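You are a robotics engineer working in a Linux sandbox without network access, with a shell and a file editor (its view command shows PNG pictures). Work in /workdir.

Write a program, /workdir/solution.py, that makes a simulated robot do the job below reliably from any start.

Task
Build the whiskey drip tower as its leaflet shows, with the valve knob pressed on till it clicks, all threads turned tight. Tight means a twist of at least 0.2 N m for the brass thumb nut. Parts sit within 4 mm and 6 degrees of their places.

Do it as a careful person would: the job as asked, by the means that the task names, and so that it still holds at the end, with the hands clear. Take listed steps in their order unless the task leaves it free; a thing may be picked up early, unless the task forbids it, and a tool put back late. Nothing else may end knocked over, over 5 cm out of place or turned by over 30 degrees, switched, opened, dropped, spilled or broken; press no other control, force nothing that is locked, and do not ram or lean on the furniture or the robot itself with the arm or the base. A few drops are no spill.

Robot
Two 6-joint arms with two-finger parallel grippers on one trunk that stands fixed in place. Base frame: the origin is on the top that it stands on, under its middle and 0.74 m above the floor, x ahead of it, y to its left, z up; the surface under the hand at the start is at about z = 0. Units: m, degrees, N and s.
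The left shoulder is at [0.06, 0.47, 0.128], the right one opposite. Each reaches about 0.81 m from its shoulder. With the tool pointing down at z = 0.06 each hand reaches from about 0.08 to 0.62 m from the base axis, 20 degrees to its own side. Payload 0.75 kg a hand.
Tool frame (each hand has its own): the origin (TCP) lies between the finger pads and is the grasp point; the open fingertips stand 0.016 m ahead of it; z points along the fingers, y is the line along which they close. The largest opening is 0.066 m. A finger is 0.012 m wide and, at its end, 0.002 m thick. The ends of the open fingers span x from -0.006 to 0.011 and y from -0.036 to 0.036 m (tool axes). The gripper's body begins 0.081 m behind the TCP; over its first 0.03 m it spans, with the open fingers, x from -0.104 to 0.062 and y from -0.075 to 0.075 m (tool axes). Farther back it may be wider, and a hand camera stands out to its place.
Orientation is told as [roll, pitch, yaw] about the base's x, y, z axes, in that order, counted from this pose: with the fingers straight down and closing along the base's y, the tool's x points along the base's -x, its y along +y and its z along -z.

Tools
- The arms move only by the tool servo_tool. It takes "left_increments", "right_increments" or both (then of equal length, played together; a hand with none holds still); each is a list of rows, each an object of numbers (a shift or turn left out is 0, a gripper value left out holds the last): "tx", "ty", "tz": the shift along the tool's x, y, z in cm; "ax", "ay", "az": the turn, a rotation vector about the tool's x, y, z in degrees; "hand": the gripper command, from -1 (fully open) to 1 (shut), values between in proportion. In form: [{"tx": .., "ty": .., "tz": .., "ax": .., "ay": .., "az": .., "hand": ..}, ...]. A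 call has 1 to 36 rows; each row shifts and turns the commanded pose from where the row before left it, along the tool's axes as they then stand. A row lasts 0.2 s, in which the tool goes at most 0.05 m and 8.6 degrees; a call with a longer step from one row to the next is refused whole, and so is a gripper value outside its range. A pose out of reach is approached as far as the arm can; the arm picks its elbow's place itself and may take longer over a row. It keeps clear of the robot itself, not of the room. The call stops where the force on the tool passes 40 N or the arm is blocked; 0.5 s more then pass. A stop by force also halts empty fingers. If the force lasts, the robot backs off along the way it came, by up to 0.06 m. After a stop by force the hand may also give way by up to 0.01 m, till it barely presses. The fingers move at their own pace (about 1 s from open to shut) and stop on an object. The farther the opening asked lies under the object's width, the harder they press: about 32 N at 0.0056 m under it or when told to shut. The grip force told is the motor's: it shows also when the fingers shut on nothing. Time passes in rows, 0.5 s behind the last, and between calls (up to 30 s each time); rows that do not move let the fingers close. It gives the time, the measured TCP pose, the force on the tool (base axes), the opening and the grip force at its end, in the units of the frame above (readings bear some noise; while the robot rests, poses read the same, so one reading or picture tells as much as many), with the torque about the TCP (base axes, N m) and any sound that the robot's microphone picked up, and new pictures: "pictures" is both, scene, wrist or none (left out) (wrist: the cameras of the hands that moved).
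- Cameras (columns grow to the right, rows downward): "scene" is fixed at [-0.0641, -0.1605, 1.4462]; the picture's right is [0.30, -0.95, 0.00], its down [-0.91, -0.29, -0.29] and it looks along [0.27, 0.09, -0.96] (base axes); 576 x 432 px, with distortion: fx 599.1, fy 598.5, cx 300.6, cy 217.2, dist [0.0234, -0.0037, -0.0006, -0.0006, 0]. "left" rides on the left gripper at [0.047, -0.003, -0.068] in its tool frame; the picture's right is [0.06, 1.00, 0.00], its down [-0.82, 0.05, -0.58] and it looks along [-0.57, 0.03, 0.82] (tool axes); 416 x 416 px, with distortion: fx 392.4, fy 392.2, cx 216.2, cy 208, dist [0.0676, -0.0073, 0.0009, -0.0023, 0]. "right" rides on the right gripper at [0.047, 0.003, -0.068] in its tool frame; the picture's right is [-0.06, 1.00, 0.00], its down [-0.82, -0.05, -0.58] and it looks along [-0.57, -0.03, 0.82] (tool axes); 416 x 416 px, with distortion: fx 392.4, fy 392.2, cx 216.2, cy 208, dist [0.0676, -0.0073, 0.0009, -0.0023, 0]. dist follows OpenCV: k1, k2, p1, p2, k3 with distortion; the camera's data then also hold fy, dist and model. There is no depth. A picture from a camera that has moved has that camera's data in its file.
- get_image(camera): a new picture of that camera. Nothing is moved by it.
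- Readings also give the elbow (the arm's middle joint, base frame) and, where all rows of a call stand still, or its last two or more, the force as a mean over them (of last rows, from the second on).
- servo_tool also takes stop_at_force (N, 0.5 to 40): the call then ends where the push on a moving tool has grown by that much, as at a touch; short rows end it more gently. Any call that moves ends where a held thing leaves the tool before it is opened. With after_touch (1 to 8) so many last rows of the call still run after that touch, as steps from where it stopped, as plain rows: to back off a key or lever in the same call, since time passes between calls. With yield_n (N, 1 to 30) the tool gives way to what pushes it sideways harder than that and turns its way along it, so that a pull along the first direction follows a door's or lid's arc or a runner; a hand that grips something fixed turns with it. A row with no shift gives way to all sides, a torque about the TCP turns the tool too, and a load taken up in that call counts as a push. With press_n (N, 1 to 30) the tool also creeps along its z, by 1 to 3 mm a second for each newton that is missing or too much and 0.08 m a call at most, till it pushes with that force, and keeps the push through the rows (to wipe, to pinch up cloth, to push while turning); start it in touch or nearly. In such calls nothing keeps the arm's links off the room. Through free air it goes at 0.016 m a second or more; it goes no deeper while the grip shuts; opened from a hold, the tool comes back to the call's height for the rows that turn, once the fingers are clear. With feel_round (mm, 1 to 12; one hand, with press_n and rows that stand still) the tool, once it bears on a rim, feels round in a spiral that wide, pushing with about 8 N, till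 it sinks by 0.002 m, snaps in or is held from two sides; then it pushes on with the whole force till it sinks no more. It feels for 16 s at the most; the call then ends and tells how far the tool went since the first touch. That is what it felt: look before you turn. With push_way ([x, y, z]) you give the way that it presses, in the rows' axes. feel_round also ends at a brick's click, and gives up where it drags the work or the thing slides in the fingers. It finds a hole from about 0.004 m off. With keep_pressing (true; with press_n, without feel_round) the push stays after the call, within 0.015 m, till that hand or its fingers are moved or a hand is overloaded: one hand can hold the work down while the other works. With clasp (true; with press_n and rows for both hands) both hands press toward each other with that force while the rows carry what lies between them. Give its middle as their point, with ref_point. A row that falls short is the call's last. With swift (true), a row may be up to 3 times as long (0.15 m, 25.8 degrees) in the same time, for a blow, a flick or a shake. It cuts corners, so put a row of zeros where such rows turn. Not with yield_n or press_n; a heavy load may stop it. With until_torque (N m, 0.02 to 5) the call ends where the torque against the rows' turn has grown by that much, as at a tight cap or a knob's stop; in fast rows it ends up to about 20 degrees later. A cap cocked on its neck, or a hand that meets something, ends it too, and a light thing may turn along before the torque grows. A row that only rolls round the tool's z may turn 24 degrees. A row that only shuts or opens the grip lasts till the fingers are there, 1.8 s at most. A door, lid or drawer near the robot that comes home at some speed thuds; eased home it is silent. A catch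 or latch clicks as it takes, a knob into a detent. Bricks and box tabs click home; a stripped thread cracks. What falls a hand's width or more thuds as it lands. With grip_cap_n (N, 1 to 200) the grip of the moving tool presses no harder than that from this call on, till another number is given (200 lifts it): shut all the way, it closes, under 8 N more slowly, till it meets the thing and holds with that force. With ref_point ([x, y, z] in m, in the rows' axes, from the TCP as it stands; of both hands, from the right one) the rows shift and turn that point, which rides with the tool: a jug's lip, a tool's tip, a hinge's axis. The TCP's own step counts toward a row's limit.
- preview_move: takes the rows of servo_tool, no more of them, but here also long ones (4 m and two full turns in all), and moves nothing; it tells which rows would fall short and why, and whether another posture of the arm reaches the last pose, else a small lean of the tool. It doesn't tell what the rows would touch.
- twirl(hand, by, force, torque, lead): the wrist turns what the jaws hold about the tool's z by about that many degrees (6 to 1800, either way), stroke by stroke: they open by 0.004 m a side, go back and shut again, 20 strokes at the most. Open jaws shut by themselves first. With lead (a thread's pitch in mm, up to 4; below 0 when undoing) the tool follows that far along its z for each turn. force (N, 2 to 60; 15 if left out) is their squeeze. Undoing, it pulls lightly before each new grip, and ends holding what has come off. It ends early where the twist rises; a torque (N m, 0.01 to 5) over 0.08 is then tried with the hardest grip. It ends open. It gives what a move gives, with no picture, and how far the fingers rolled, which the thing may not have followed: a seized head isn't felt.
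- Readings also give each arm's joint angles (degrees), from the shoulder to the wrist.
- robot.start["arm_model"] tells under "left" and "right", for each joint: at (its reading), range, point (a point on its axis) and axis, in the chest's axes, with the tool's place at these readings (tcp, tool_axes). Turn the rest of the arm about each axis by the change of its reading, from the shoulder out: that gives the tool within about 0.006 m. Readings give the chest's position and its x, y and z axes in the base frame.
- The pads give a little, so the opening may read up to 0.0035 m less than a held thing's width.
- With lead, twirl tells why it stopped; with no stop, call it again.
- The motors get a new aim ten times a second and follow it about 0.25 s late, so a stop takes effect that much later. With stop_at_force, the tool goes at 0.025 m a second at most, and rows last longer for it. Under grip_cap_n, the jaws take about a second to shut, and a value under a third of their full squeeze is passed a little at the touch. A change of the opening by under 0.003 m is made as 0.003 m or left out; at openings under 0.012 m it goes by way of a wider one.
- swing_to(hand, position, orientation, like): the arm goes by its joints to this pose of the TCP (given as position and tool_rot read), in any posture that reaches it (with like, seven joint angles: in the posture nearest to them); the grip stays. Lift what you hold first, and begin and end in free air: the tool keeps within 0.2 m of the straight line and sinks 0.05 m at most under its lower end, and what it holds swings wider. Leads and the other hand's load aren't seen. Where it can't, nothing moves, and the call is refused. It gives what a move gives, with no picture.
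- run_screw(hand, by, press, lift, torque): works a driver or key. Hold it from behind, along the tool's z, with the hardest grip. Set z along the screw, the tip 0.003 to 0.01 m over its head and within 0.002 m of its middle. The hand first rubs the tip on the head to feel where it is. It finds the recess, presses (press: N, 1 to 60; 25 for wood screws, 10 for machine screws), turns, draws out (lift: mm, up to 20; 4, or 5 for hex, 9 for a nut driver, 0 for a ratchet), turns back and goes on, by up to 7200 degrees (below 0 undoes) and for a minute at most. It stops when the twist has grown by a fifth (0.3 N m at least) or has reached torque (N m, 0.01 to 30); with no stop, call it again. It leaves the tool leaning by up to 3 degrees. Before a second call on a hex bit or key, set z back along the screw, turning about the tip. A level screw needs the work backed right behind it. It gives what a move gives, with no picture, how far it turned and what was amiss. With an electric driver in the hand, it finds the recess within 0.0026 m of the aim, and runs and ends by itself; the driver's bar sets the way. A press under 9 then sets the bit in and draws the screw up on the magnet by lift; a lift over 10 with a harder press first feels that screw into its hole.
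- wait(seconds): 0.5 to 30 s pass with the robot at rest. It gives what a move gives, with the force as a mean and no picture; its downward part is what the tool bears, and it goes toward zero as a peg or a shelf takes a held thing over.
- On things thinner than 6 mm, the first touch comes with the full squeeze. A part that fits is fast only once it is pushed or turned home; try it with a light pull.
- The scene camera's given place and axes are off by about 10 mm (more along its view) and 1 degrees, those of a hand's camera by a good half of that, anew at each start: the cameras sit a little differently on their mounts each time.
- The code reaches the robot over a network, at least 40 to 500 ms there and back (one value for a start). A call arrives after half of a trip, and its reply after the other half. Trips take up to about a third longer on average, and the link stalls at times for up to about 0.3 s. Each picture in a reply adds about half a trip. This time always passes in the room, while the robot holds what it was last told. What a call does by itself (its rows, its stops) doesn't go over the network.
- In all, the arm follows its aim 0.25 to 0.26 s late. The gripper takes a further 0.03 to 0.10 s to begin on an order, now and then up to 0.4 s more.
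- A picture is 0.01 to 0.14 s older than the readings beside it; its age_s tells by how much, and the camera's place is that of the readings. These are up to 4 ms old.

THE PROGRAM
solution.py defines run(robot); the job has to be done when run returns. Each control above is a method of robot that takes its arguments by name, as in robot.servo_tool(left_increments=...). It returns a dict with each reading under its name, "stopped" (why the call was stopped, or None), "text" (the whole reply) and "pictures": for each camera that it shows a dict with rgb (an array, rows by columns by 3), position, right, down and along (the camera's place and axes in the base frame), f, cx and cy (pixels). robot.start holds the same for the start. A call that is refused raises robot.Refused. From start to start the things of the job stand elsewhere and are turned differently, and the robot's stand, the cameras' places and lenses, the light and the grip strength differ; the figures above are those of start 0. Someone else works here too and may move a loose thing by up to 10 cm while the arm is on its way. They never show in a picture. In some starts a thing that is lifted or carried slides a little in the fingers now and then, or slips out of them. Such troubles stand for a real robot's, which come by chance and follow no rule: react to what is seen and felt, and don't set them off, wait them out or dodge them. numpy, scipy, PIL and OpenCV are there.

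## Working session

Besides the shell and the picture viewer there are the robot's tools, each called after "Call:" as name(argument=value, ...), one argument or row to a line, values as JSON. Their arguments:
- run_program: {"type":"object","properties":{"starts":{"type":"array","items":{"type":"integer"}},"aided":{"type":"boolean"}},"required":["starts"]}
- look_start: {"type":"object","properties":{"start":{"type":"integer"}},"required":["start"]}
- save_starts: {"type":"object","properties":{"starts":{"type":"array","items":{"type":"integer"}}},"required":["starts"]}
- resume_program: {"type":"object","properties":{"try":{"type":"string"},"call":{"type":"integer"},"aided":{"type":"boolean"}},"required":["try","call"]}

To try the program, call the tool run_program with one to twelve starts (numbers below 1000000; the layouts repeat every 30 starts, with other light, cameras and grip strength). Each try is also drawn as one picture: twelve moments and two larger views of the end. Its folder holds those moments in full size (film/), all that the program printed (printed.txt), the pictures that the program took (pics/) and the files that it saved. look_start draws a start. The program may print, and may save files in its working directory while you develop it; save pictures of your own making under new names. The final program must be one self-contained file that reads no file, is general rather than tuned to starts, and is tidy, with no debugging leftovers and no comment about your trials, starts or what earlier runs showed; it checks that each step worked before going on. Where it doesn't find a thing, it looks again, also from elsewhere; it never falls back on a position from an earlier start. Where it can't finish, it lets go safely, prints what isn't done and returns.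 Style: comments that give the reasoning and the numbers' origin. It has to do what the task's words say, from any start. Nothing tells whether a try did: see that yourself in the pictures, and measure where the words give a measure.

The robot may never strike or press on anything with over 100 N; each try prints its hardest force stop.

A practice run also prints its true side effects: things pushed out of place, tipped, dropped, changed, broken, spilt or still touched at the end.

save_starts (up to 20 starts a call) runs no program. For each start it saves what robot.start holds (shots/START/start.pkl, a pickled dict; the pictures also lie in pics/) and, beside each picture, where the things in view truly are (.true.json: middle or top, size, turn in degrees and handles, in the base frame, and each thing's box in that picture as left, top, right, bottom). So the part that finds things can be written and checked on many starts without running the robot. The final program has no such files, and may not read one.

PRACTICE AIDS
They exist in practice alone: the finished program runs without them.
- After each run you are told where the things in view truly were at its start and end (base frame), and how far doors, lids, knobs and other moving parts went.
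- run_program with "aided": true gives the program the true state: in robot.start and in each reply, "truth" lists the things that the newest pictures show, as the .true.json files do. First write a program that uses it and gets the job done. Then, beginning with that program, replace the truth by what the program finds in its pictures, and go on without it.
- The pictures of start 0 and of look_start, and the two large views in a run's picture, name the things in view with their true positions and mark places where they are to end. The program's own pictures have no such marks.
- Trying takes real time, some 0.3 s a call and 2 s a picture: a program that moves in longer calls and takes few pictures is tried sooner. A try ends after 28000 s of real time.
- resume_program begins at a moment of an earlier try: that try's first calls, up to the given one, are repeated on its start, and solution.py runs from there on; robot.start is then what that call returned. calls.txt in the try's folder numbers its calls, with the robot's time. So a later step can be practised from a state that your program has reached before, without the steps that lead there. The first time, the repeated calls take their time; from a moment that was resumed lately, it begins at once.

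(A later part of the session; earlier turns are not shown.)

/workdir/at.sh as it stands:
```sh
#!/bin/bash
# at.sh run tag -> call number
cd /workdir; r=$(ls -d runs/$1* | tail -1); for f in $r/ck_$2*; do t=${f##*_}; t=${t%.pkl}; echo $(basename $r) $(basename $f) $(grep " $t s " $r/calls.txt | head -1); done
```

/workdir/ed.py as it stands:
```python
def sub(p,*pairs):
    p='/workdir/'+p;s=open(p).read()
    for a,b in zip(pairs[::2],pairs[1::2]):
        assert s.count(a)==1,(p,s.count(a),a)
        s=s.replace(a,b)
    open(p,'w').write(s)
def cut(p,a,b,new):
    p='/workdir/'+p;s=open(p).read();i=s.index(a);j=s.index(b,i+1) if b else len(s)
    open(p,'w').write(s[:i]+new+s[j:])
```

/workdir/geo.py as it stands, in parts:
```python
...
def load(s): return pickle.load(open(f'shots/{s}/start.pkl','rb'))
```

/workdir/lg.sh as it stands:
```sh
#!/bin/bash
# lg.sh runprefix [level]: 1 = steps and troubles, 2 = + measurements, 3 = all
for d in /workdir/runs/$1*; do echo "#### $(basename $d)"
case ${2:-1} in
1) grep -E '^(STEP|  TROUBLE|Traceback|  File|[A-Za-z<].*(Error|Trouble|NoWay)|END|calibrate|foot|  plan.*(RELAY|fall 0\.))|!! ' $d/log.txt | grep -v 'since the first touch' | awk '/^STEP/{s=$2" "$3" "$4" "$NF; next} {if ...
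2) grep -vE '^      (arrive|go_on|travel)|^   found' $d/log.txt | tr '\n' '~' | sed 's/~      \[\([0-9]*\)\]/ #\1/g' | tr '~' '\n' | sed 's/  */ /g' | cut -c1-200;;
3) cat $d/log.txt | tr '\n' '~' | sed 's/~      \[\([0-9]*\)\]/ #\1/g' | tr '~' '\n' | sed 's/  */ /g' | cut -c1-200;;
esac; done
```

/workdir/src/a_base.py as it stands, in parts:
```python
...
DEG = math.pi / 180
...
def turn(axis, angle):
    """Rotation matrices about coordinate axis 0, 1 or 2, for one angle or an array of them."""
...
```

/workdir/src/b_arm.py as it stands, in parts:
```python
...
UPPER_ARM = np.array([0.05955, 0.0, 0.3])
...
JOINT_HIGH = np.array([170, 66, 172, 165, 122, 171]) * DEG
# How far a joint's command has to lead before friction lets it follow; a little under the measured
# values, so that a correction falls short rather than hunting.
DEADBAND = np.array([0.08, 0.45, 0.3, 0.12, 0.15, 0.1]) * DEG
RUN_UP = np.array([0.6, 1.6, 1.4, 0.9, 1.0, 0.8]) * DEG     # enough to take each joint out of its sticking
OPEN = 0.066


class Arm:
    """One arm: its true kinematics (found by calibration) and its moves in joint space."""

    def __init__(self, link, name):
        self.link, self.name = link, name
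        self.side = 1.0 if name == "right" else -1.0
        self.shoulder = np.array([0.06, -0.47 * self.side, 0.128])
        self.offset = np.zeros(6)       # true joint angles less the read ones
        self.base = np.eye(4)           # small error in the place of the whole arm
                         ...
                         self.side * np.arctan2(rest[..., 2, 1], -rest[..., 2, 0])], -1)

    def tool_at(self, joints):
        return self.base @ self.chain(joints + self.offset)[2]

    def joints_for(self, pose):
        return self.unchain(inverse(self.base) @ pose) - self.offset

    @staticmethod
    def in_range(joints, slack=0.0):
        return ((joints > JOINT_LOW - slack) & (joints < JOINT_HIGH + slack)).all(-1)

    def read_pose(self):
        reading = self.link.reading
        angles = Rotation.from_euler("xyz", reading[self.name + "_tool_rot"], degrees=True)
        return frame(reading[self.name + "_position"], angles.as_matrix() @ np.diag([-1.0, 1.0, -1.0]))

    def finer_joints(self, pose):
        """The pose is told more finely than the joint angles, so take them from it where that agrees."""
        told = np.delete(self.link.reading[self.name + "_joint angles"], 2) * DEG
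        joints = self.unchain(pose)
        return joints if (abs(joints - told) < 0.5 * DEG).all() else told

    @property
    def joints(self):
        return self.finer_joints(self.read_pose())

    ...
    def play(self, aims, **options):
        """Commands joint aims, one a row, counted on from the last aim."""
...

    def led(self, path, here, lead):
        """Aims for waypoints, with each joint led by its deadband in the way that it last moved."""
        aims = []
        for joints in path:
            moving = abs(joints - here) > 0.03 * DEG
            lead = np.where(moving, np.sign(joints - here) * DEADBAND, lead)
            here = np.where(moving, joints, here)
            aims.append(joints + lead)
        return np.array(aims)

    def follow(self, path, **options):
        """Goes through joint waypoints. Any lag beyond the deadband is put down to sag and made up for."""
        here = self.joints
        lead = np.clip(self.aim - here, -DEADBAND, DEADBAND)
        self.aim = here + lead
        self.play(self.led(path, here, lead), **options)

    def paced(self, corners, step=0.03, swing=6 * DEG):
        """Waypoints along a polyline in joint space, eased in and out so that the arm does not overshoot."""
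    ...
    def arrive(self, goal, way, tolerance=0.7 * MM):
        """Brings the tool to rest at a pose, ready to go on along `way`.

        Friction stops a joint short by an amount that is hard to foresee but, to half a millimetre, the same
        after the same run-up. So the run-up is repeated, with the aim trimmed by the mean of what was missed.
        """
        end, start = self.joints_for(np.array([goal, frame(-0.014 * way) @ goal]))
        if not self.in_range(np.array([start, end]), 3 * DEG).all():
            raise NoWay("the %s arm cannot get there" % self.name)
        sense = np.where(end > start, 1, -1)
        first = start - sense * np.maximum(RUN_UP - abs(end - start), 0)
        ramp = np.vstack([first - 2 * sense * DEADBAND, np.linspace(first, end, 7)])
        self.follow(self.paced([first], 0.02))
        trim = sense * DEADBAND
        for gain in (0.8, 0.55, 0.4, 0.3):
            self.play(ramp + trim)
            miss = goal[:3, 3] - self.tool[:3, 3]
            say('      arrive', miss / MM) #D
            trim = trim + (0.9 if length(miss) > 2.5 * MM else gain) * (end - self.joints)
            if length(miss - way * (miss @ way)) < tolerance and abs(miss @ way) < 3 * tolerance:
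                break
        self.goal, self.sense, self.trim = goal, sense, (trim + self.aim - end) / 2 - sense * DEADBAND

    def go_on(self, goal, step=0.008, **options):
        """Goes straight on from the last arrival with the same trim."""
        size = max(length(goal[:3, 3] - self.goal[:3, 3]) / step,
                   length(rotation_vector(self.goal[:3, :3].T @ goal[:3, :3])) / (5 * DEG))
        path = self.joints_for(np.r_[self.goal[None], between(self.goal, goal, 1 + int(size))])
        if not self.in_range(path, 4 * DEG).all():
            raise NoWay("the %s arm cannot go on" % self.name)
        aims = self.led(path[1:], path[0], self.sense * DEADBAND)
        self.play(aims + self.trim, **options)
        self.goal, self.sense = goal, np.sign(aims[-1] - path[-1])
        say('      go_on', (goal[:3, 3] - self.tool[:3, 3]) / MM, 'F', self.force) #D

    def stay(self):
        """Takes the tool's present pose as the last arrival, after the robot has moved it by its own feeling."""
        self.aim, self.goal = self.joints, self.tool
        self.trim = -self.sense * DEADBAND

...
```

```bash
cd /workdir && ./at.sh 021_start6 done; ./lg.sh 021_start6 2 | tail -60
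```

```text
021_start6 ck_done0_361.0.pkl 146 361.0 s servo_tool
021_start6 ck_done10_1317.5.pkl 574 1317.5 s servo_tool
021_start6 ck_done1_462.1.pkl 192 462.1 s servo_tool
021_start6 ck_done2_563.0.pkl 240 563.0 s servo_tool
021_start6 ck_done3_656.9.pkl 285 656.9 s servo_tool
021_start6 ck_done4_749.3.pkl 329 749.3 s servo_tool
021_start6 ck_done5_846.8.pkl 366 846.8 s servo_tool
021_start6 ck_done6_922.1.pkl 402 922.1 s servo_tool
021_start6 ck_done7_1006.6.pkl 439 1006.6 s servo_tool
021_start6 ck_done8_1126.6.pkl 489 1126.6 s servo_tool
021_start6 ck_done9_1220.0.pkl 531 1220.0 s servo_tool
021_start6 ck_done_248.8.pkl 112 248.8 s servo_tool
== keep done10 1317.5 cpu 88 real 1531
STEP 11 long black spacer t=1318
 TROUBLE no free way for the left arm
== keep trouble 1317.5 cpu 89 real 1532
 plan left lean -44 w 16.0 cost 0.6 fall 0 from [320.63 319.48 8.02] 
 refit [ 0.84 0.48 -1.76] z 6.3 tilt 0.3 score 0.84 0.84 #58
 refit [-0.36 -0.4 0.69] z 7.0 tilt 0.1 score 0.82 0.73 #59
 gripped 14.6 32.6 [-0.17 0.46 -0.5 ]
 in hand [-0.65 0.29 0.67] [ 0.1 -2.27 -0.06] score 0.86 #60
 TROUBLE the long black spacer cannot be put there as it is held
== keep trouble 1358.6 cpu 91 real 1567
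 in hand [ 1.45 -0. 2.31] [ 0.03 1.24 -0.03] score 0.86 #61
 press [ 0.08 -0.48 -1.32] F [-1.7 0.8 8.2]
 refit [-1.77 -0.35 -0.25] z 7.4 tilt 0.8 score 0.86 0.88 #62
 plan left lean -44 w 16.0 cost 0.6 fall 0 from [279.03 170.29 7.39] 
 refit [-1.25 -0.43 -1.85] z 5.5 tilt 0.5 score 0.84 0.85 #63
 refit [-1.04 -0.07 1.29] z 6.8 tilt 0.2 score 0.83 0.74 #64
 gripped 14.6 33.1 [ 0.79 -0.41 0.6 ]
 in hand [-0.96 0.25 -0.39] [-0.16 -2.21 0.18] score 0.87 #65
 TROUBLE the long black spacer cannot be put there as it is held
== keep trouble 1421.0 cpu 93 real 1630
 in hand [1.29 0. 0.8 ] [ 0.17 0.68 -0.15] score 0.87 #66
 press [ 0.04 -0.27 -1.32] F [-0.5 0.1 5.3]
 refit [ 4.28 -0.49 0.24] z 8.1 tilt 4.7 score 0.34 0.34 #67
 plan left lean -44 w 16.0 cost 0.6 fall 0 from [283.92 169.34 8.14] 
 refit [0.33 2.2 0.62] z 8.8 tilt 6.8 score 0.13 0.13 #68
 TROUBLE the long black spacer is not where it was
== keep trouble 1464.7 cpu 95 real 1674
 TROUBLE no grasp suits the long black spacer
== keep trouble 1492.7 cpu 113 real 1712
 TROUBLE no grasp suits the long black spacer
== keep trouble 1512.0 cpu 128 real 1737
 TROUBLE no grasp suits the long black spacer
== keep trouble 1528.8 cpu 144 real 1761
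Traceback (most recent call last):
 File "solution.py", line 2019, in run
 try: run1(robot)
 



^^^^^^^
 File "solution.py", line 2029, in run1
 b.carry_out(STEPS[k]);keep(b,'done%d'%k,k=k)
 










^^^^^^^^^^
 File "solution.py", line 1974, in carry_out
 raise Trouble("the %s could not be fitted" % step.shape.name)
<run_path>.Trouble: the long black spacer could not be fitted
```

```bash
cd /workdir && cat ck.py fake2.py off.py show.py; ls shots/6 shots/6/pics; python3 - <<'E'
import json,glob
d=json.load(open('shots/6/pics/000_scene.true.json'))
print(type(d), d.keys() if isinstance(d,dict) else len(d))
for s in range(40):
    for f in glob.glob('shots/%d/pics/*.true.json'%s):
        d=json.load(open(f))
        for t in (d if isinstance(d,list) else d['things']):
            if s in(0,1) and 'scene' in f: print(s,t)
E
```

```text
from off import *
import __main__
class FakeLink:
    reading={}
def ck(run,tag,i=-1):
    f=sorted(glob.glob('/workdir/runs/%s/ck_%s_*'%(run,tag)),key=lambda f:float(f.split('_')[-1][:-4]))[i]
    class U(pickle.Unpickler):
        def persistent_load(self,k): return FakeLink() if k=='LINK' else SHAPES[k]
        def find_class(self,m,n): return getattr(sys.modules['off'],n) if m.startswith('<') else super().find_class(m,n)
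    Arm.joints=property(lambda s:s.aim);Arm.width=property(lambda s:s.opening)
    return U(open(f,'rb')).load()
from fake import *
exec(open('src/p_job.py').read())
for s in map(int,sys.argv[1:]):
    arms,room,foot,of=layout(s);b=Builder.__new__(Builder);b.arms,b.room,b.foot=arms,room,foot;foot.fitted=True;o='';t=time.time()
    v=of(VALVE)[0].pose[:3,3];room.parts.append(Part(TRAY,frame((v[0]-.103,v[1],0))));D=of(DECK)
    if len(D)==2: room.parts.append(Part(TRAY,frame((D[0].pose[:3,3]+D[1].pose[:3,3])/2*(1,1,0),D[0].pose[:3,:3])@frame((0,-.057,0))))
    room.fixed[1]=block(np.eye(4),(v[0]+.25,-1,-1),(2,1,2))
    for st in STEPS:
        o+=' %s:'%st.shape.name.split()[-1][:4]
        for _ in range(3):
            try: p=b.choose(st)
            except NoWay: o+='XX';p=Plan(0,[x for x in of(st.shape) if not x.fitted][0]);break
            o+='%s%d%s(%.0f)'%(p.arm.name[0],p.grasp.lean,'/F%d'%(p.place.fall*1000) if p.place.fall else '',p.cost)
            if p.place.final: break
            p.part.pose=p.place.pose;o+='>'
        p.part.pose=b.seat_of(st);p.part.fitted=True
    print(s,o,'%.0fs'%(time.time()-t),flush=True)
# offline helpers: rebuild arms and views from a dump
import glob,pickle,time,sys
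for _f in sorted(glob.glob('/workdir/src/[a-y]_*.py')): exec(compile(open(_f).read(),_f,'exec'))
from show import mont
np.set_printoptions(precision=2,suppress=True,linewidth=220)
def load_views(run):
    D=pickle.load(open(run+'/views.pkl','rb'));arms={};V=[]
    for d in D:
        if d['name'] not in arms:
            a=Arm.__new__(Arm);a.name=d['name'];a.side=1. if a.name=='right' else -1.;a.shoulder=np.array([.06,-.47*a.side,.128]);a.offset=np.zeros(6);a.base=np.eye(4);a.told_mount=a.mount=d['told'];a.load=None;a.opening=OPEN;arms[a.name]=a
        v=View.__new__(View);v.__dict__.update(d);v.arm=arms[d['name']];V.append(v)
        if 'cal' in d: v.arm.offset,v.arm.base,v.arm.mount=d['cal']
    return arms,V
def bgr(v,s=1): return cv2.resize(v.rgb[...,::-1],None,fx=s,fy=s,interpolation=cv2.INTER_CUBIC)
def overlay(v,shape,pose,s=3,h=None,col=(0,255,0),im=None):
    p,_,d=shape.edges(carry(inverse(pose),v.eye));uv=v.project(carry(pose,p))
    im=bgr(v,s) if im is None else im
    for (x,y),k,c in zip(uv,d,v.clear_at(uv)):
        if c: cv2.circle(im,(int((x+.5)*s),int((y+.5)*s)),1,col if k else (255,0,255),-1)
    if h is None: return im
    c=(v.project(carry(pose,shape.middle))+.5)*s
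    return cv2.getRectSubPix(im,(h,h),tuple(map(float,c)))
def ortho(V,z,p=1.5):
    x,y=np.meshgrid(np.arange(-50,850,p),np.arange(-700,700,p),indexing='ij');P=np.stack([x,y,0*x+z],-1)[::-1,::-1]*MM;acc=0;w=0
    for v in V:
        uv=v.project(P);m=v.clear_at(uv)*unit(v.eye-P)[...,2]**8
        acc=acc+m[...,None]*sample(v.rgb,uv)[...,::-1];w=w+m
    im=(acc/(w[...,None]+1e-9)).astype(np.uint8)
    for yy in range(-600,601,100):
        for xx in range(0,801,100): cv2.circle(im,(int((700-yy)/p),int((850-xx)/p)),2,(255,0,0),-1)
    return im
def say(*a): pass
def shot(*a): pass
SHAPES={s.name:s for s in list(globals().values()) if isinstance(s,Shape)}
def load_shot(run,n):
    D,G=pickle.load(open(glob.glob('runs/%s*'%run)[-1]+'/dbg/%03d.pkl'%n,'rb'));V=[]
    for d in D:
        a=Arm.__new__(Arm);a.name=d['name'];a.offset,a.base,a.mount=d['cal'];v=View.__new__(View);v.__dict__.update(d);v.arm=a;V.append(v)
    return V,[(SHAPES[n],p) for n,p in G]
import sys,cv2,numpy as np
def mont(files,out,cols,scale=1.0):
    ims=[cv2.imread(f) if isinstance(f,str) else f for f in files]
    ims=[cv2.resize(i,None,fx=scale,fy=scale,interpolation=cv2.INTER_CUBIC) for i in ims]
    h=max(i.shape[0] for i in ims);w=max(i.shape[1] for i in ims)
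    rows=(len(ims)+cols-1)//cols
    M=np.zeros((rows*h,cols*w,3),np.uint8)
    for k,i in enumerate(ims):
        M[(k//cols)*h:(k//cols)*h+i.shape[0],(k%cols)*w:(k%cols)*w+i.shape[1]]=i
    cv2.imwrite(out,M)
if __name__=='__main__':
    mont(sys.argv[4:],sys.argv[1],int(sys.argv[2]),float(sys.argv[3]))
shots/6:
pics
start.pkl

shots/6/pics:
000_left.json
000_left.png
000_left.true.json
000_right.json
000_right.png
000_right.true.json
000_scene.json
000_scene.png
000_scene.true.json
<class 'dict'> dict_keys(['time_s', 'things'])
0 {'name': 'tower foot', 'centre': [0.407, 0.013, 0.125], 'size': [0.18, 0.16, 0.25], 'yaw': -86.0, 'tilt': 0, 'foot_top_z': [0.0, 0.25], 'box': [254, 131, 338, 229]}
0 {'name': 'catch flask', 'centre': [0.223, -0.374, 0.039], 'size': [0.056, 0.056, 0.068], 'yaw': 129.0, 'tilt': 13, 'foot_top_z': [-0.003, 0.081], 'box': [414, 293, 440, 318]}
0 {'name': 'short copper spacer', 'centre': [0.275, 0.175, 0.052], 'size': [0.016, 0.016, 0.088], 'yaw': -90.0, 'tilt': 0, 'foot_top_z': [0.008, 0.096], 'box': [210, 206, 221, 222]}
0 {'name': 'long black spacer', 'centre': [0.325, 0.2, 0.062], 'size': [0.016, 0.016, 0.108], 'yaw': -90.0, 'tilt': 0, 'foot_top_z': [0.008, 0.116], 'box': [206, 181, 219, 201]}
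0 {'name': 'short copper spacer', 'centre': [0.275, 0.225, 0.052], 'size': [0.016, 0.016, 0.088], 'yaw': -90.0, 'tilt': 0, 'foot_top_z': [0.008, 0.096], 'box': [190, 199, 203, 216]}
0 {'name': 'long black spacer', 'centre': [0.325, 0.25, 0.062], 'size': [0.016, 0.016, 0.108], 'yaw': -90.0, 'tilt': 0, 'foot_top_z': [0.008, 0.116], 'box': [188, 180, 200, 195]}
0 {'name': 'short copper spacer', 'centre': [0.275, 0.275, 0.052], 'size': [0.016, 0.016, 0.088], 'yaw': -90.0, 'tilt': 0, 'foot_top_z': [0.008, 0.096], 'box': [170, 192, 184, 210]}
0 {'name': 'long black spacer', 'centre': [0.325, 0.3, 0.062], 'size': [0.016, 0.016, 0.108], 'yaw': -90.0, 'tilt': 0, 'foot_top_z': [0.008, 0.116], 'box': [169, 174, 182, 189]}
0 {'name': 'walnut tower deck', 'centre': [0.458, 0.366, 0.024], 'size': [0.136, 0.123, 0.008], 'yaw': -90.0, 'tilt': 0, 'foot_top_z': [0.02, 0.028], 'box': [138, 102, 206, 150]}
0 {'name': 'walnut tower deck', 'centre': [0.458, 0.214, 0.024], 'size': [0.136, 0.123, 0.008], 'yaw': -90.0, 'tilt': 0, 'foot_top_z': [0.02, 0.028], 'box': [206, 119, 261, 166]}
0 {'name': 'clear spice jar', 'centre': [0.164, -0.242, 0.035], 'size': [0.058, 0.058, 0.07], 'yaw': 119.0, 'tilt': 0, 'foot_top_z': [0.0, 0.07], 'box': [354, 297, 381, 326]}
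0 {'name': 'stem filter', 'centre': [0.201, -0.002, 0.039], 'size': [0.05, 0.05, 0.078], 'yaw': -81.0, 'tilt': 0, 'foot_top_z': [0.0, 0.078], 'box': [266, 259, 286, 279]}
0 {'name': 'spice basket', 'centre': [0.302, -0.145, 0.036], 'size': [0.05, 0.05, 0.056], 'yaw': 157.0, 'tilt': 0, 'foot_top_z': [0.008, 0.064], 'box': [334, 232, 356, 258]}
0 {'name': 'drip spreader', 'centre': [0.638, -0.372, 0.008], 'size': [0.054, 0.054, 0.016], 'yaw': -95.0, 'tilt': 0, 'foot_top_z': [0.0, 0.016], 'box': [455, 145, 476, 165]}
0 {'name': 'amber whiskey tank', 'centre': [0.179, -0.106, 0.041], 'size': [0.058, 0.058, 0.082], 'yaw': -107.0, 'tilt': 0, 'foot_top_z': [0.0, 0.082], 'box': [301, 272, 326, 301]}
0 {'name': 'valve rod', 'centre': [0.49, -0.27, 0.057], 'size': [0.012, 0.012, 0.091], 'yaw': -90.0, 'tilt': 0, 'foot_top_z': [0.011, 0.102], 'box': [412, 181, 422, 195]}
1 {'name': 'tower foot', 'centre': [0.36, -0.059, 0.125], 'size': [0.18, 0.16, 0.25], 'yaw': 89.0, 'tilt': 0, 'foot_top_z': [0.0, 0.25], 'box': [240, 91, 327, 216]}
1 {'name': 'catch flask', 'centre': [0.196, -0.179, 0.042], 'size': [0.056, 0.056, 0.068], 'yaw': 159.0, 'tilt': 0, 'foot_top_z': [0.008, 0.076], 'box': [343, 198, 371, 227]}
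1 {'name': 'short copper spacer', 'centre': [0.225, 0.125, 0.052], 'size': [0.016, 0.016, 0.088], 'yaw': -90.0, 'tilt': 0, 'foot_top_z': [0.008, 0.096], 'box': [211, 245, 226, 260]}
1 {'name': 'long black spacer', 'centre': [0.275, 0.15, 0.062], 'size': [0.016, 0.016, 0.108], 'yaw': -90.0, 'tilt': 0, 'foot_top_z': [0.008, 0.116], 'box': [189, 225, 206, 243]}
1 {'name': 'short copper spacer', 'centre': [0.225, 0.175, 0.052], 'size': [0.016, 0.016, 0.088], 'yaw': -90.0, 'tilt': 0, 'foot_top_z': [0.008, 0.096], 'box': [188, 255, 204, 269]}
1 {'name': 'long black spacer', 'centre': [0.275, 0.2, 0.062], 'size': [0.016, 0.016, 0.108], 'yaw': -90.0, 'tilt': 0, 'foot_top_z': [0.008, 0.116], 'box': [171, 240, 185, 252]}
1 {'name': 'short copper spacer', 'centre': [0.225, 0.225, 0.052], 'size': [0.016, 0.016, 0.088], 'yaw': -90.0, 'tilt': 0, 'foot_top_z': [0.008, 0.096], 'box': [164, 265, 182, 278]}
1 {'name': 'walnut tower deck', 'centre': [0.408, 0.316, 0.024], 'size': [0.136, 0.123, 0.008], 'yaw': -90.0, 'tilt': 0, 'foot_top_z': [0.02, 0.028], 'box': [68, 176, 147, 251]}
1 {'name': 'walnut tower deck', 'centre': [0.408, 0.164, 0.024], 'size': [0.136, 0.123, 0.008], 'yaw': -90.0, 'tilt': 0, 'foot_top_z': [0.02, 0.028], 'box': [135, 150, 210, 219]}
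1 {'name': 'clear spice jar', 'centre': [0.396, -0.255, 0.043], 'size': [0.058, 0.058, 0.07], 'yaw': 51.0, 'tilt': 0, 'foot_top_z': [0.008, 0.078], 'box': [337, 99, 366, 133]}
1 {'name': 'stem filter', 'centre': [0.265, -0.51, 0.039], 'size': [0.05, 0.05, 0.078], 'yaw': -141.0, 'tilt': 0, 'foot_top_z': [0.0, 0.078], 'box': [463, 117, 488, 144]}
1 {'name': 'spice basket', 'centre': [0.257, -0.342, 0.036], 'size': [0.05, 0.05, 0.056], 'yaw': 89.0, 'tilt': 0, 'foot_top_z': [0.008, 0.064], 'box': [399, 143, 428, 174]}
1 {'name': 'drip spreader', 'centre': [0.529, -0.442, 0.008], 'size': [0.054, 0.054, 0.016], 'yaw': 86.0, 'tilt': 0, 'foot_top_z': [0.0, 0.016], 'box': [386, 40, 406, 61]}
1 {'name': 'amber whiskey tank', 'centre': [0.13, -0.033, 0.041], 'size': [0.058, 0.058, 0.082], 'yaw': 114.0, 'tilt': 0, 'foot_top_z': [0.0, 0.082], 'box': [293, 248, 321, 281]}
1 {'name': 'valve rod', 'centre': [0.431, -0.319, 0.057], 'size': [0.012, 0.012, 0.091], 'yaw': -90.0, 'tilt': 0, 'foot_top_z': [0.011, 0.102], 'box': [367, 80, 376, 101]}
1 {'name': 'tank lid', 'centre': [0.369, -0.365, 0.018], 'size': [0.058, 0.058, 0.019], 'yaw': 169.0, 'tilt': 0, 'foot_top_z': [0.008, 0.027], 'box': [386, 102, 412, 128]}
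```

View /workdir/start0/pics/000_scene.png

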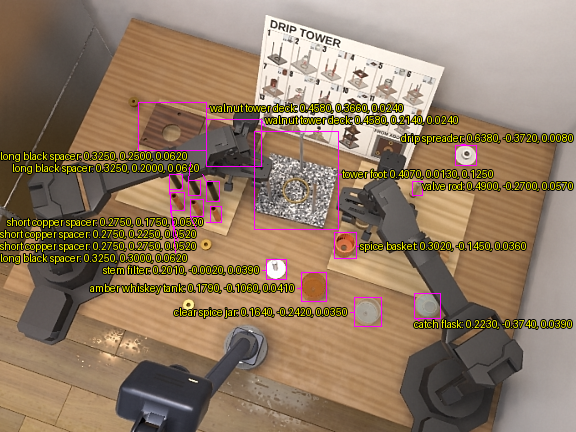

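```bash
cd /workdir && cat e10.py t17.py; cat fake.py; python3 t17.py | tail -40
```

```text
def run1(robot):
    b=Builder(robot);R=[];rng=np.random.default_rng(1)
    for arm in b.arms: arm.cmd=arm.read_pose()
    orig=b.link.call
    def call(control,**a):
        r=orig(control,**a)
        for arm in b.arms:
            for row in a.get(arm.name+'_increments',[]):
                arm.cmd=arm.cmd@nudge(np.array([row.get(k,0) for k in('tx','ty','tz','ax','ay','az')])*([.01]*3+[DEG]*3))
            if r['stopped']: arm.cmd=arm.read_pose()
        return r
    b.link.call=call
    for arm in b.arms: b.rise(arm)
    b.room.unseen=[block(np.eye(4),(.1,-.3,0),(.8,.3,.27)),block(np.eye(4),(.15,-.7,0),(.8,.7,.13))]
    for arm in b.arms: b.park(arm)
    for arm in b.arms:
        n=0
        while n<16:
            q=rng.uniform(JOINT_LOW,JOINT_HIGH)*(0,1,1,.4,1,.5);q[0]=rng.uniform(0,1.1)
            p=arm.tool_at(q)
            if not arm.in_range(q,-5*DEG) or p[2,3]>.45 or p[2,2]>0.1 or b.room.gaps(arm,q)<.05 or p[0,3]<.15: continue
            n+=1
            try: b.room.travel(arm,q)
            except NoWay: continue
            s=rng.choice([-1,1],6)
            for k in (1,-1):
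                arm.play([q-k*s*1.5*DEG,q-k*s*3*DEG,q-k*s*3*DEG]+[q-k*s*d*DEG for d in (2.5,2,1.5,1,.5,0)])
                R.append((arm.name,k*s,arm.unchain(arm.cmd),arm.joints,arm.force))
        b.park(arm)
    pickle.dump(R,open('fr.pkl','wb'))
from fake import *
for r in sorted(glob.glob('runs/022*')):
  R=pickle.load(open(r+'/fr.pkl','rb'))
  for name in ('left','right'):
    a=FArm(name);S=[x for x in R if x[0]==name];rows=[]
    for x,y in zip(S[::2],S[1::2]):
        e1,e2=x[2]-x[3],y[2]-y[3];q=x[3];el,w,t=a.chain(q);out=unit((w-a.shoulder)*(1,1,0))
        rows.append(np.r_[(el-a.shoulder)@out,(w-el)@out,(t[:3,3]-w)@out,(e1-e2)/2*x[1]/DEG,(e1+e2)/2/DEG])
    rows=np.array(rows);A=np.c_[np.ones(len(rows)),rows[:,:3]]
    print(r[-6:],name,'dead mean',rows[:,3:9].mean(0),'sd',rows[:,3:9].std(0),'\n    sag mean',rows[:,9:].mean(0),'sd',rows[:,9:].std(0))
    for j in (4,5,7,10,11,13):
        c=np.linalg.lstsq(A,rows[:,j],rcond=None)[0];print('   ','dead' if j<9 else 'sag',(j-3)%6+1,c,'res %.2f'%(A@c-rows[:,j]).std(),end=';')
    print()
  print(rows[np.argsort(rows[:,0])][::2])
from off import *
import json
def truth(s): return json.load(open('shots/%d/pics/000_scene.true.json'%s))['things']
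class FArm(Arm):
    def __init__(s,name):
        s.name=name;s.side=1. if name=='right' else -1.;s.shoulder=np.array([.06,-.47*s.side,.128]);s.offset=np.zeros(6);s.base=np.eye(4);s.load=None;s.opening=OPEN;s.hold=np.eye(4)
        al=np.array([-.57,-.03*s.side,.82]);r=np.array([-.06*s.side,1,0]);al=unit(al);r=unit(r-al*(r@al))
        s.mount=s.told_mount=frame((.047,.003*s.side,-.068),np.c_[r,np.cross(al,r),al])
        s.q=s.joints_for(frame((0.33, -0.41 * s.side, 0.33), leaning(math.pi, -10 * DEG)))
    joints=property(lambda s:s.q)
def layout(s):
    rng=np.random.default_rng(s);T=truth(s);arms=[FArm('left'),FArm('right')];room=Room(arms);P=[]
    for t in T:
        sh=[x for x in [FOOT,VALVE]+KIT if x.name==t['name']][0];c=np.array(t['centre'])
        R=turn(2,t['yaw']*DEG)@turn(1,t.get('tilt',0)*DEG)
        P.append(Part(sh,frame(c,R)@frame(-sh.middle-(0 if sh.round else sh.plate.mean(0)*(1,1,0)))))
    def of(sh): return [p for p in P if p.shape is sh]
    foot=of(FOOT)[0]
    if not of(VALVE): P.append(Part(VALVE,frame((.49,-.27,.0115))))
    v=of(VALVE)[0].pose[:3,3]
    for dy in (0,.1): P.append(Part(STAND,frame((v[0]-.1,v[1]+dy,.008))))
    c=frame((v[0]+.062,foot.pose[1,3]+.01,0))
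    room.fixed+=[block(c@frame(rotation=turn(1,30*DEG)),(-.006,-.218,-.02),(.06,.218,.305))]
    room.parts=P
    for sh in dict.fromkeys(KIT):
        if sh is HELD_VALVE: continue
        while len(of(sh))<KIT.count(sh):
            p=np.array([rng.uniform(.05,.68),rng.uniform(.0,.52) if sh is NUT else rng.uniform(-.5,.05),0])
            if distances(p[None]+(0,0,.015),[x for x in room.solids(arms[0])[1:]])[0]>sh.radius+.012 and distances(p[None]+(0,0,.024),[x for x in room.solids(arms[0])[1:]])[0]>sh.radius+.012: P.append(Part(sh,frame(p)))
    return arms,room,foot,of
STEPS=[(FLASK,0,18,24)]+[(SHORT,i,18,250) for i in (1,2,3)]+[(DECK,0,106,250),(JAR,0,92,114),(FILTER,0,118,162),(BASKET,0,122,196),(SPREADER,0,178,196)]+[(LONG,i,114,250) for i in (1,2,3)]+[(DECK,0,222,250)]+[(NUT,i,230,250) for i in (1,2,3)]+[(TANK,0,208,230),(VALVE,0,225,290),(LID,0,283,316),(KNOB,0,306,316)]
if __name__=='__main__':
  for s in map(int,sys.argv[1:]):
    arms,room,foot,of=layout(s);o='';t=time.time()
    for sh,i,z,e in STEPS:
        seat=foot.pose@frame(np.array([*([(0,0)]+ROD_PLACES)[i],z])*MM);G=GRASPS[sh];best=(np.inf,);canplace=canpick=''
        loose=[p for p in of(sh) if not p.fitted]
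        for arm in arms:
          picks=[pick_costs(room,arm,p,G,.04)[1].min(1) for p in loose]
          if np.isfinite(picks).any(): canpick+=arm.name[0]
          for fall in (0,.02,.05,.1):
            if fall>(e-z)*MM: break
            pl=place_costs(room,arm,loose[0],G,seat,(e-z)*MM,fall)[1].min(1)
            if np.isfinite(pl).any() and fall==0: canplace+=arm.name[0]
            for p,pk in zip(loose,picks):
                c=pk+pl+[g.cost for g in G]+fall*100
                if c.min()<best[0]: best=(c.min(),arm,G[c.argmin()],p,fall)
            if best[0]<fall*100+2: break
        p=best[3] if np.isfinite(best[0]) else loose[0]
        o+=' %s:'%sh.name.split()[-1][:4]+('%s%d%s'%(best[1].name[0],best[2].lean,'/F%d'%(best[4]*1000) if best[4] else '') if np.isfinite(best[0]) else 'XX(%s>%s)'%(canpick,canplace))
        p.pose=seat;p.fitted=True
    print(s,(foot.pose[:2,3]*1000).round(),round(yaw_of(foot.pose)/DEG),o,'%.0fs'%(time.time()-t),flush=True)
start6 left dead mean [0.12 0.61 0.52 0.14 0.29 0.16] sd [0.07 0.23 0.19 0.11 0.14 0.11] 
    sag mean [ 0.57 -0.21 -0.23 -0.59 -0.02  0.38] sd [0.43 0.42 0.38 0.38 0.36 0.35]
    dead 2 [0.05 1.99 1.51 0.55] res 0.11;    dead 3 [-0.17  0.37  2.61 -0.73] res 0.17;    dead 5 [-0.03  0.4   1.31 -0.67] res 0.13;    sag 2 [ 1.66 -4.11 -6.12  0.16] res 0.11;    sag 3 [-0.4   3.14  0.3  -0.54] res 0.21;    sag 5 [ 0.7  -2.   -2.03 -0.81] res 0.28;
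start6 right dead mean [0.18 0.64 0.42 0.22 0.21 0.19] sd [0.1  0.19 0.19 0.15 0.2  0.19] 
    sag mean [ 0.52 -0.18 -0.23 -0.83 -0.14  0.38] sd [0.59 0.33 0.26 0.58 0.27 0.5 ]
    dead 2 [ 0.56  1.8  -0.1   0.41] res 0.10;    dead 3 [ 0.55 -0.8  -0.37  0.13] res 0.18;    dead 5 [-0.83  0.49  3.64  0.01] res 0.18;    sag 2 [ 0.46 -3.3  -1.58 -0.7 ] res 0.14;    sag 3 [ 0.08  2.11 -1.09 -1.05] res 0.18;    sag 5 [ 0.97  0.6  -4.08  0.09] res 0.26;
[[-0.17  0.26  0.13  0.44  0.3   0.48  0.5   0.11  0.42  2.54  0.52 -0.59 -2.34 -0.14  2.05]
 [ 0.01  0.3   0.04  0.28  0.58  0.51  0.29  0.18  0.31  0.5  -0.22 -0.23 -0.46 -0.4   0.14]
 [ 0.03  0.28  0.14  0.16  0.55  0.42  0.09  0.1   0.08  0.65 -0.16 -0.51 -1.09  0.03  0.65]
 [ 0.04  0.23  0.06  0.14  0.49  0.66  0.07  0.26  0.29  0.52  0.11 -0.39 -0.99  0.14  0.27]
 [ 0.05  0.25  0.13  0.13  0.92  0.01  0.22 -0.21  0.08  0.8  -0.14 -0.39 -1.07  0.16  0.4 ]
 [ 0.06  0.29  0.02  0.15  0.6   0.52  0.22  0.21  0.25  0.1  -0.11 -0.12  0.11 -0.1  -0.05]
 [ 0.12  0.26  0.11  0.04  0.89  0.6   0.23  0.23  0.26  0.41 -0.82  0.36 -0.74 -0.5   0.09]
 [ 0.13  0.29 -0.    0.19  0.92  0.14  0.21  0.47  0.07  0.09 -0.29 -0.07  0.   -0.04 -0.05]]
start7 left dead mean [0.2  0.53 0.3  0.19 0.16 0.17] sd [0.07 0.17 0.16 0.12 0.13 0.14] 
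    sag mean [ 0.63 -0.01 -0.36 -0.6   0.    0.43] sd [0.48 0.32 0.29 0.51 0.33 0.4 ]
    dead 2 [0.36 1.34 0.27 0.45] res 0.09;    dead 3 [-0.35  0.2   2.14  0.54] res 0.16;    dead 5 [-0.36  0.02  1.67  0.63] res 0.12;    sag 2 [ 1.37 -2.73 -4.2  -1.13] res 0.13;    sag 3 [-0.41  1.26 -0.22  0.62] res 0.25;    sag 5 [ 0.94 -0.82 -2.89 -1.22] res 0.30;
start7 right dead mean [0.14 0.62 0.38 0.12 0.23 0.03] sd [0.07 0.17 0.16 0.18 0.17 0.2 ] 
    sag mean [ 0.8  -0.05 -0.41 -1.01 -0.15  0.56] sd [0.72 0.34 0.26 0.8  0.36 0.71]
    dead 2 [0.44 1.68 0.22 0.48] res 0.07;    dead 3 [-0.62 -0.74  3.52  0.51] res 0.12;    dead 5 [-0.88  0.1   3.9   0.16] res 0.14;    sag 2 [ 1.6  -2.92 -5.03 -1.27] res 0.17;    sag 3 [-1.88  1.83  4.99 -0.09] res 0.18;    sag 5 [ 2.16  0.59 -8.55  0.65] res 0.31;
[[-0.17  0.26  0.13  0.15  0.23  0.47  0.04  0.16  0.04  3.31  0.64 -0.78 -2.74 -0.03  2.54]
 [ 0.01  0.3   0.04  0.25  0.53  0.56  0.2   0.24  0.13  0.61 -0.22 -0.3  -0.5  -0.67  0.24]
 [ 0.03  0.28  0.14  0.14  0.52  0.36  0.2   0.2   0.19  1.03 -0.09 -0.6  -1.33 -0.06  0.59]
 [ 0.04  0.23  0.06  0.15  0.61  0.29  0.17  0.03  0.26  0.82  0.4  -0.85 -0.9   0.39  0.31]
 [ 0.06  0.25  0.13  0.03  0.81  0.1   0.37 -0.09 -0.02  0.97 -0.04 -0.55 -1.16  0.14  0.33]
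 [ 0.06  0.29  0.02  0.09  0.7   0.28  0.17  0.29  0.09  0.17  0.05 -0.27  0.16 -0.03  0.19]
 [ 0.12  0.26  0.11  0.21  0.72  0.45  0.07  0.15 -0.01  0.89 -0.55 -0.03 -0.94 -0.51  0.27]
 [ 0.13  0.29 -0.    0.14  0.71  0.45  0.24  0.22  0.15  0.27 -0.02 -0.41  0.01 -0.17  0.25]]
```

```bash
cd /workdir && cp -r src src_bak1 && python3 - <<'E'
from ed import *
cut('src/b_arm.py',"# How far a joint's command has to lead","RUN_UP =","")
sub('src/b_arm.py',
"RUN_UP = np.array([0.6, 1.6, 1.4, 0.9, 1.0, 0.8]) * DEG     # enough to take each joint out of its sticking\nOPEN = 0.066\n",
'''RUN_UP = np.array([0.6, 1.6, 1.4, 0.9, 1.0, 0.8]) * DEG     # enough to take each joint out of its sticking
OPEN = 0.066


def deadband(joints):
    """How far each joint's command has to lead before friction lets it follow.

    Measured by coming to the same posture from both sides. The shoulder's grows with the arm's weight on it.
    """
    elbow_reach = (turn(1, joints[1]) @ UPPER_ARM)[0]
    return np.array([0.14, np.clip(0.52 + 1.75 * elbow_reach, 0.25, 0.92), 0.36, 0.15, 0.2, 0.13]) * DEG
''',
'''    def led(self, path, here, lead):
        """Aims for waypoints, with each joint led by its deadband in the way that it last moved."""
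        aims = []
        for joints in path:
            moving = abs(joints - here) > 0.03 * DEG
            lead = np.where(moving, np.sign(joints - here) * DEADBAND, lead)
            here = np.where(moving, joints, here)
            aims.append(joints + lead)
        return np.array(aims)
''','''    @staticmethod
    def led(path, here, sense):
        """Aims for waypoints, with each joint led by its deadband in the sense (-1 to 1) that it last moved in."""
        aims = []
        for joints in path:
            moving = abs(joints - here) > 0.03 * DEG
            sense = np.where(moving, np.sign(joints - here), sense)
            here = np.where(moving, joints, here)
            aims.append(joints + sense * deadband(joints))
        return np.array(aims)
''',
'''        lead = np.clip(self.aim - here, -DEADBAND, DEADBAND)
        self.aim = here + lead
        self.play(self.led(path, here, lead), **options)
''','''        sense = np.clip((self.aim - here) / deadband(here), -1, 1)
        self.aim = here + sense * deadband(here)
        self.play(self.led(path, here, sense), **options)
''',
'''        ramp = np.vstack([first - 2 * sense * DEADBAND, np.linspace(first, end, 7)])
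        self.follow(self.paced([first], 0.02))
        trim = sense * DEADBAND
''','''        trim = lead = sense * deadband(end)
        ramp = np.vstack([first - 2 * lead, np.linspace(first, end, 7)])
        self.follow(self.paced([first], 0.02))
''',
"(trim + self.aim - end) / 2 - sense * DEADBAND","(trim + self.aim - end) / 2 - lead",
"self.led(path[1:], path[0], self.sense * DEADBAND)","self.led(path[1:], path[0], self.sense)",
"self.trim = -self.sense * DEADBAND","self.trim = -self.sense * deadband(self.aim)")
E
grep -n DEADBAND src/*.py; grep -h -E 'arrive|go_on|measure|lowered|press|inspect|STEP' runs/021_start6/log.txt | sed 's/  */ /g' | cut -c1-170 | sed -n 1,90p
```

```text
STEP 0 catch flask t=249
 arrive [ 1.17 -2.65 4.48]
 arrive [-0.97 0.37 1.16]
 go_on [-0.54 0.58 0.31] F [0.2 3.8 1.5]
 arrive [-2.01 1.61 -1.12]
 arrive [ 0.15 0.34 -0.14]
 measure: load-entry [-0.6 1.43 11.77] tilt [-0.07 0.4 ] seat moved [ 0.25 -2.01 -0.47] scores 0.45 0.64 [-96, 20, 120] 
 arrive [-0.48 0.92 1.8 ]
 arrive [-0.06 0.07 -1.01]
 go_on [-0.36 0.88 -1.74] F [0. 0.8 1.9]
 press [ 0.06 -0.12 -0.1 ] F [-0.4 1.3 4. ]
 lowered to 1.6
 inspect [-0.19 0.22 -0.15] tilt 0.3 score 0.69
STEP 1 short copper spacer t=361
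 arrive [ 0.12 -0.43 -0.51]
 go_on [-0.45 -0.58 -0.46] F [ 0.1 -0.4 1.8]
 arrive [-3.69 2.95 10.83]
 arrive [-0.64 -0.33 0.57]
 measure: load-entry [-0.09 -3.68 11.25] tilt [0.47 1.93] seat moved [-0.28 0.08 0.03] scores 0.84 0.74 [-82, 20, 100] 
 arrive [-0.07 0.3 0.26]
 go_on [0.52 0.99 0.52] F [ 7.6 -5.1 3.1]
 go_on [0.32 1.32 0.7 ] F [ 8.1 -5.1 2.2]
 go_on [0.38 1.2 0.26] F [ 7. -4.1 1.8]
 go_on [-0.13 0.98 0.61] F [ 6.7 -5.3 1.5]
 go_on [0.25 0.75 0.92] F [ 6. -5.3 1.4]
 go_on [ 0.49 0.6 -0.21] F [ 3.1 -2.9 1.2]
 go_on [ 0.23 0.09 -6.13] F [ 2.3 -0.6 1.6]
 go_on [ 0.23 0.33 -7.41] F [ 1.5 -1.3 2.1]
 go_on [ 0.39 0.27 -7.26] F [0.7 0.1 1.4]
 go_on [-0.36 0.81 -7.87] F [0. 2.1 3.1]
 go_on [-0.4 0.71 -7.41] F [-0.3 2. 2.6]
 go_on [-0.39 0.96 -7.42] F [0.3 2.1 2.2]
 go_on [-0.84 0.71 -8.18] F [-2.5 4.5 4. ]
 go_on [-0.87 0.87 -6.87] F [-3.2 4.8 3.8]
 press [-0. 0. -0.1] F [-2.5 4.3 4.1]
 lowered to 0.6
 inspect [ 0.98 -0.24 -0.89] tilt 0.6 score 0.76
STEP 2 short copper spacer t=462
 arrive [ 1.05 -0.35 1.07]
 arrive [ 0.58 -0.36 0.33]
 arrive [ 0.3 0.35 -0.36]
 go_on [ 1.09 -0.1 -0.18] F [-0.2 -1.4 2.3]
 arrive [-1.68 4.42 5.09]
 arrive [-0.63 0.4 0.87]
 measure: load-entry [ 5.32 -2.02 11.54] tilt [-2.87 1.28] seat moved [ 0.25 0.12 -0. ] scores 0.86 0.63 [-5, 60, 140] 
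 arrive [-0.45 0.95 -0.22]
 arrive [ 0.34 0.19 -0.82]
 go_on [ 0.5 0.35 -0.32] F [ 2.4 -7.6 3.1]
 go_on [ 0.77 -0.28 -2.51] F [ 2.3 -5.4 2. ]
 go_on [ 0.88 0.15 -0.13] F [ 2.5 -7.6 1.6]
 go_on [ 0.83 0.23 -0.83] F [ 3. -5.7 2. ]
 go_on [ 0.26 -0.11 -3.18] F [-0.9 -0.3 0.7]
 go_on [ 0.17 -0.36 -5.48] F [ 0.9 -2.3 3. ]
 go_on [ 0.05 -0.28 -6.52] F [ 2.6 -4.4 2.6]
 go_on [ 0. -0.34 -6.69] F [ 0.8 -3. 2.3]
 go_on [ 0. 0.06 -4.74] F [-0.1 -0.7 0.8]
 go_on [-0.51 0.47 -5.01] F [ 0.4 -1.1 1.4]
 go_on [-0.31 0.53 -5.42] F [-1.1 -0.8 1.3]
 go_on [-0.19 0.33 -4.62] F [ 0.8 -0.4 2.5]
 go_on [-0.16 0.74 -5.11] F [ 0.9 -1.2 2.2]
 go_on [-0.43 0.36 -5.27] F [ 0. -0.9 1.4]
 press [ 0.32 -0.3 -1.2 ] F [-2.5 0.5 6.6]
 lowered to 1.0
 inspect [ 0.32 -0.26 -0.01] tilt 0.7 score 0.73
STEP 3 short copper spacer t=563
 arrive [-0.33 -0.64 0.47]
 go_on [-0.38 0.01 0. ] F [ 0. -0.9 1.8]
 arrive [-1.86 5.73 11.95]
 arrive [-0.13 0.65 0.72]
 measure: load-entry [ 1.38 -2.16 11.14] tilt [-0.79 1.04] seat moved [0.1 0.46 0.08] scores 0.82 0.71 [-22, 60, 140] 
 arrive [0.22 0.42 0.77]
 go_on [0.26 0.57 0.97] F [ 5. -9.6 2.5]
 go_on [0.61 0.58 0.21] F [ 3. -9.4 3. ]
 go_on [ 0.65 -0.25 -0.19] F [ 3.2 -9.2 1.7]
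 go_on [0.3 0.66 0.64] F [ 2.3 -7.7 0.5]
 go_on [0.41 0.01 0.45] F [ 2.4 -3.8 0.7]
 go_on [ 0.55 0.26 -2.7 ] F [ 2.2 -5.5 1.8]
 go_on [ 0.41 0.18 -7.83] F [ 1.8 -2.6 0.6]
 go_on [ 0.38 0.08 -9.26] F [ 0.9 -1.5 1.9]
 go_on [ 0.42 0.2 -9.61] F [ 0.8 -3.1 1.3]
 go_on [ 0.47 0.06 -9.72] F [ 1.1 -3. 1.6]
 go_on [ 0.45 0.2 -7.72] F [ 0.6 -1. 1.3]
 go_on [ 0.46 0.21 -8.43] F [0.1 0. 1.3]
 go_on [ 0.43 0.28 -7.84] F [ 0.5 -1.7 1.3]
 go_on [-0.4 0.85 -8.13] F [-0.3 0.1 1.4]
 press [-0.11 -0.44 -3.28] F [-3.1 5.9 6.6]
 lowered to -1.0
 inspect [ 0.93 -0.62 -0.48] tilt 0.3 score 0.78
STEP 4 walnut tower deck t=657
 arrive [-1.58 -0.78 -0.66]
```

```bash
cd /workdir && for s in 7 22; do grep -n -B4 -A14 'left the tool' runs/021_start$s/log.txt | grep -v -E '\[[0-9]+\]$' | sed 's/  */ /g' | cut -c1-190 | head -48; echo ======; done
```

```text
231- arrive [ 0.5 -0.95 0.13]
232- arrive [-0.49 -0.45 -0.46]
233- go_on [-0.2 -1.02 0.43] F [0.2 0.4 2.1]
234- gripped 57.0 32.5 [ 0. 1.43 -0.92]
235: !! t=950 stopped in row 5 (right hand): the held thing left the tool; the commanded pose is now the measured one heard: thud | stopped in row 5 (right hand): the held thing left the too
236: TROUBLE the right arm was stopped: stopped in row 5 (right hand): the held thing left the tool; the commanded pose is now the measured one
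237-== keep trouble 950.4 cpu 49 real 999
238- found clear spice jar [ 507.32 -334.62 8.67] tilt 0 score 0.54
239- plan right lean -16 w 58.0 cost 2.2 fall 0 from [ 507.12 -334.5 8.67] 
240- refit [ 0.09 -0.09 -0.26] z 8.4 tilt 0.5 score 0.61 0.61
242- refit [ 0.71 -0.1 -0.37] z 8.0 tilt 0.3 score 0.64 0.66
244- arrive [0.25 0.47 3.19]
245- arrive [ 1.04 -1.16 1.87]
246- arrive [-0.95 -0.05 0.09]
247- arrive [-0.44 -0.35 -0.02]
248- go_on [ 0.36 -0.79 -0.12] F [2.4 0.1 1.7]
249- gripped 56.4 32.9 [-0.45 1.59 -0.47]
250- in hand [ 0.18 -0.06 -0.4 ] [ 1.58 0.07 -0.46] score 0.57
======
132- arrive [ 0.62 -0.48 1.32]
133- arrive [0.66 0.04 0.02]
134- go_on [ 0.46 1.6 -1.01] F [ 0.2 -0.5 1.2]
135- gripped 14.9 31.8 [-0.53 -0.88 -0.38]
136: !! t=530 stopped in row 4 (left hand): the held thing left the tool; the commanded pose is now the measured one stopped in row 4 (left hand): the held thing left the tool; the commanded
137: TROUBLE the left arm was stopped: stopped in row 4 (left hand): the held thing left the tool; the commanded pose is now the measured one
138-== keep trouble 529.5 cpu 46 real 592
139- found short copper spacer [221.95 273.88 5.93] tilt 0 score 0.65
140- plan left lean 57 w 16.0 cost 0.7 fall 0 from [221.93 273.74 5.93] 
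141- refit [-0.78 -0.7 -0.62] z 5.3 tilt 0.2 score 0.87 0.86
143- refit [0.77 0.74 2.47] z 7.8 tilt 0.2 score 0.84 0.81
145- arrive [ 1.07 -1.99 1.95]
146- arrive [-0.95 1.24 0.7 ]
147- arrive [-0.68 0.43 1.07]
148- arrive [-0.25 -0.16 0.1 ]
149- go_on [ 0.69 -1.62 0.41] F [ 0. -1.3 1.6]
150- gripped 14.6 32.0 [ 0.3 1.81 -0.51]
151- in hand [0.53 0.24 2.22] [-0.27 0.6 -0.47] score 0.83
======
```

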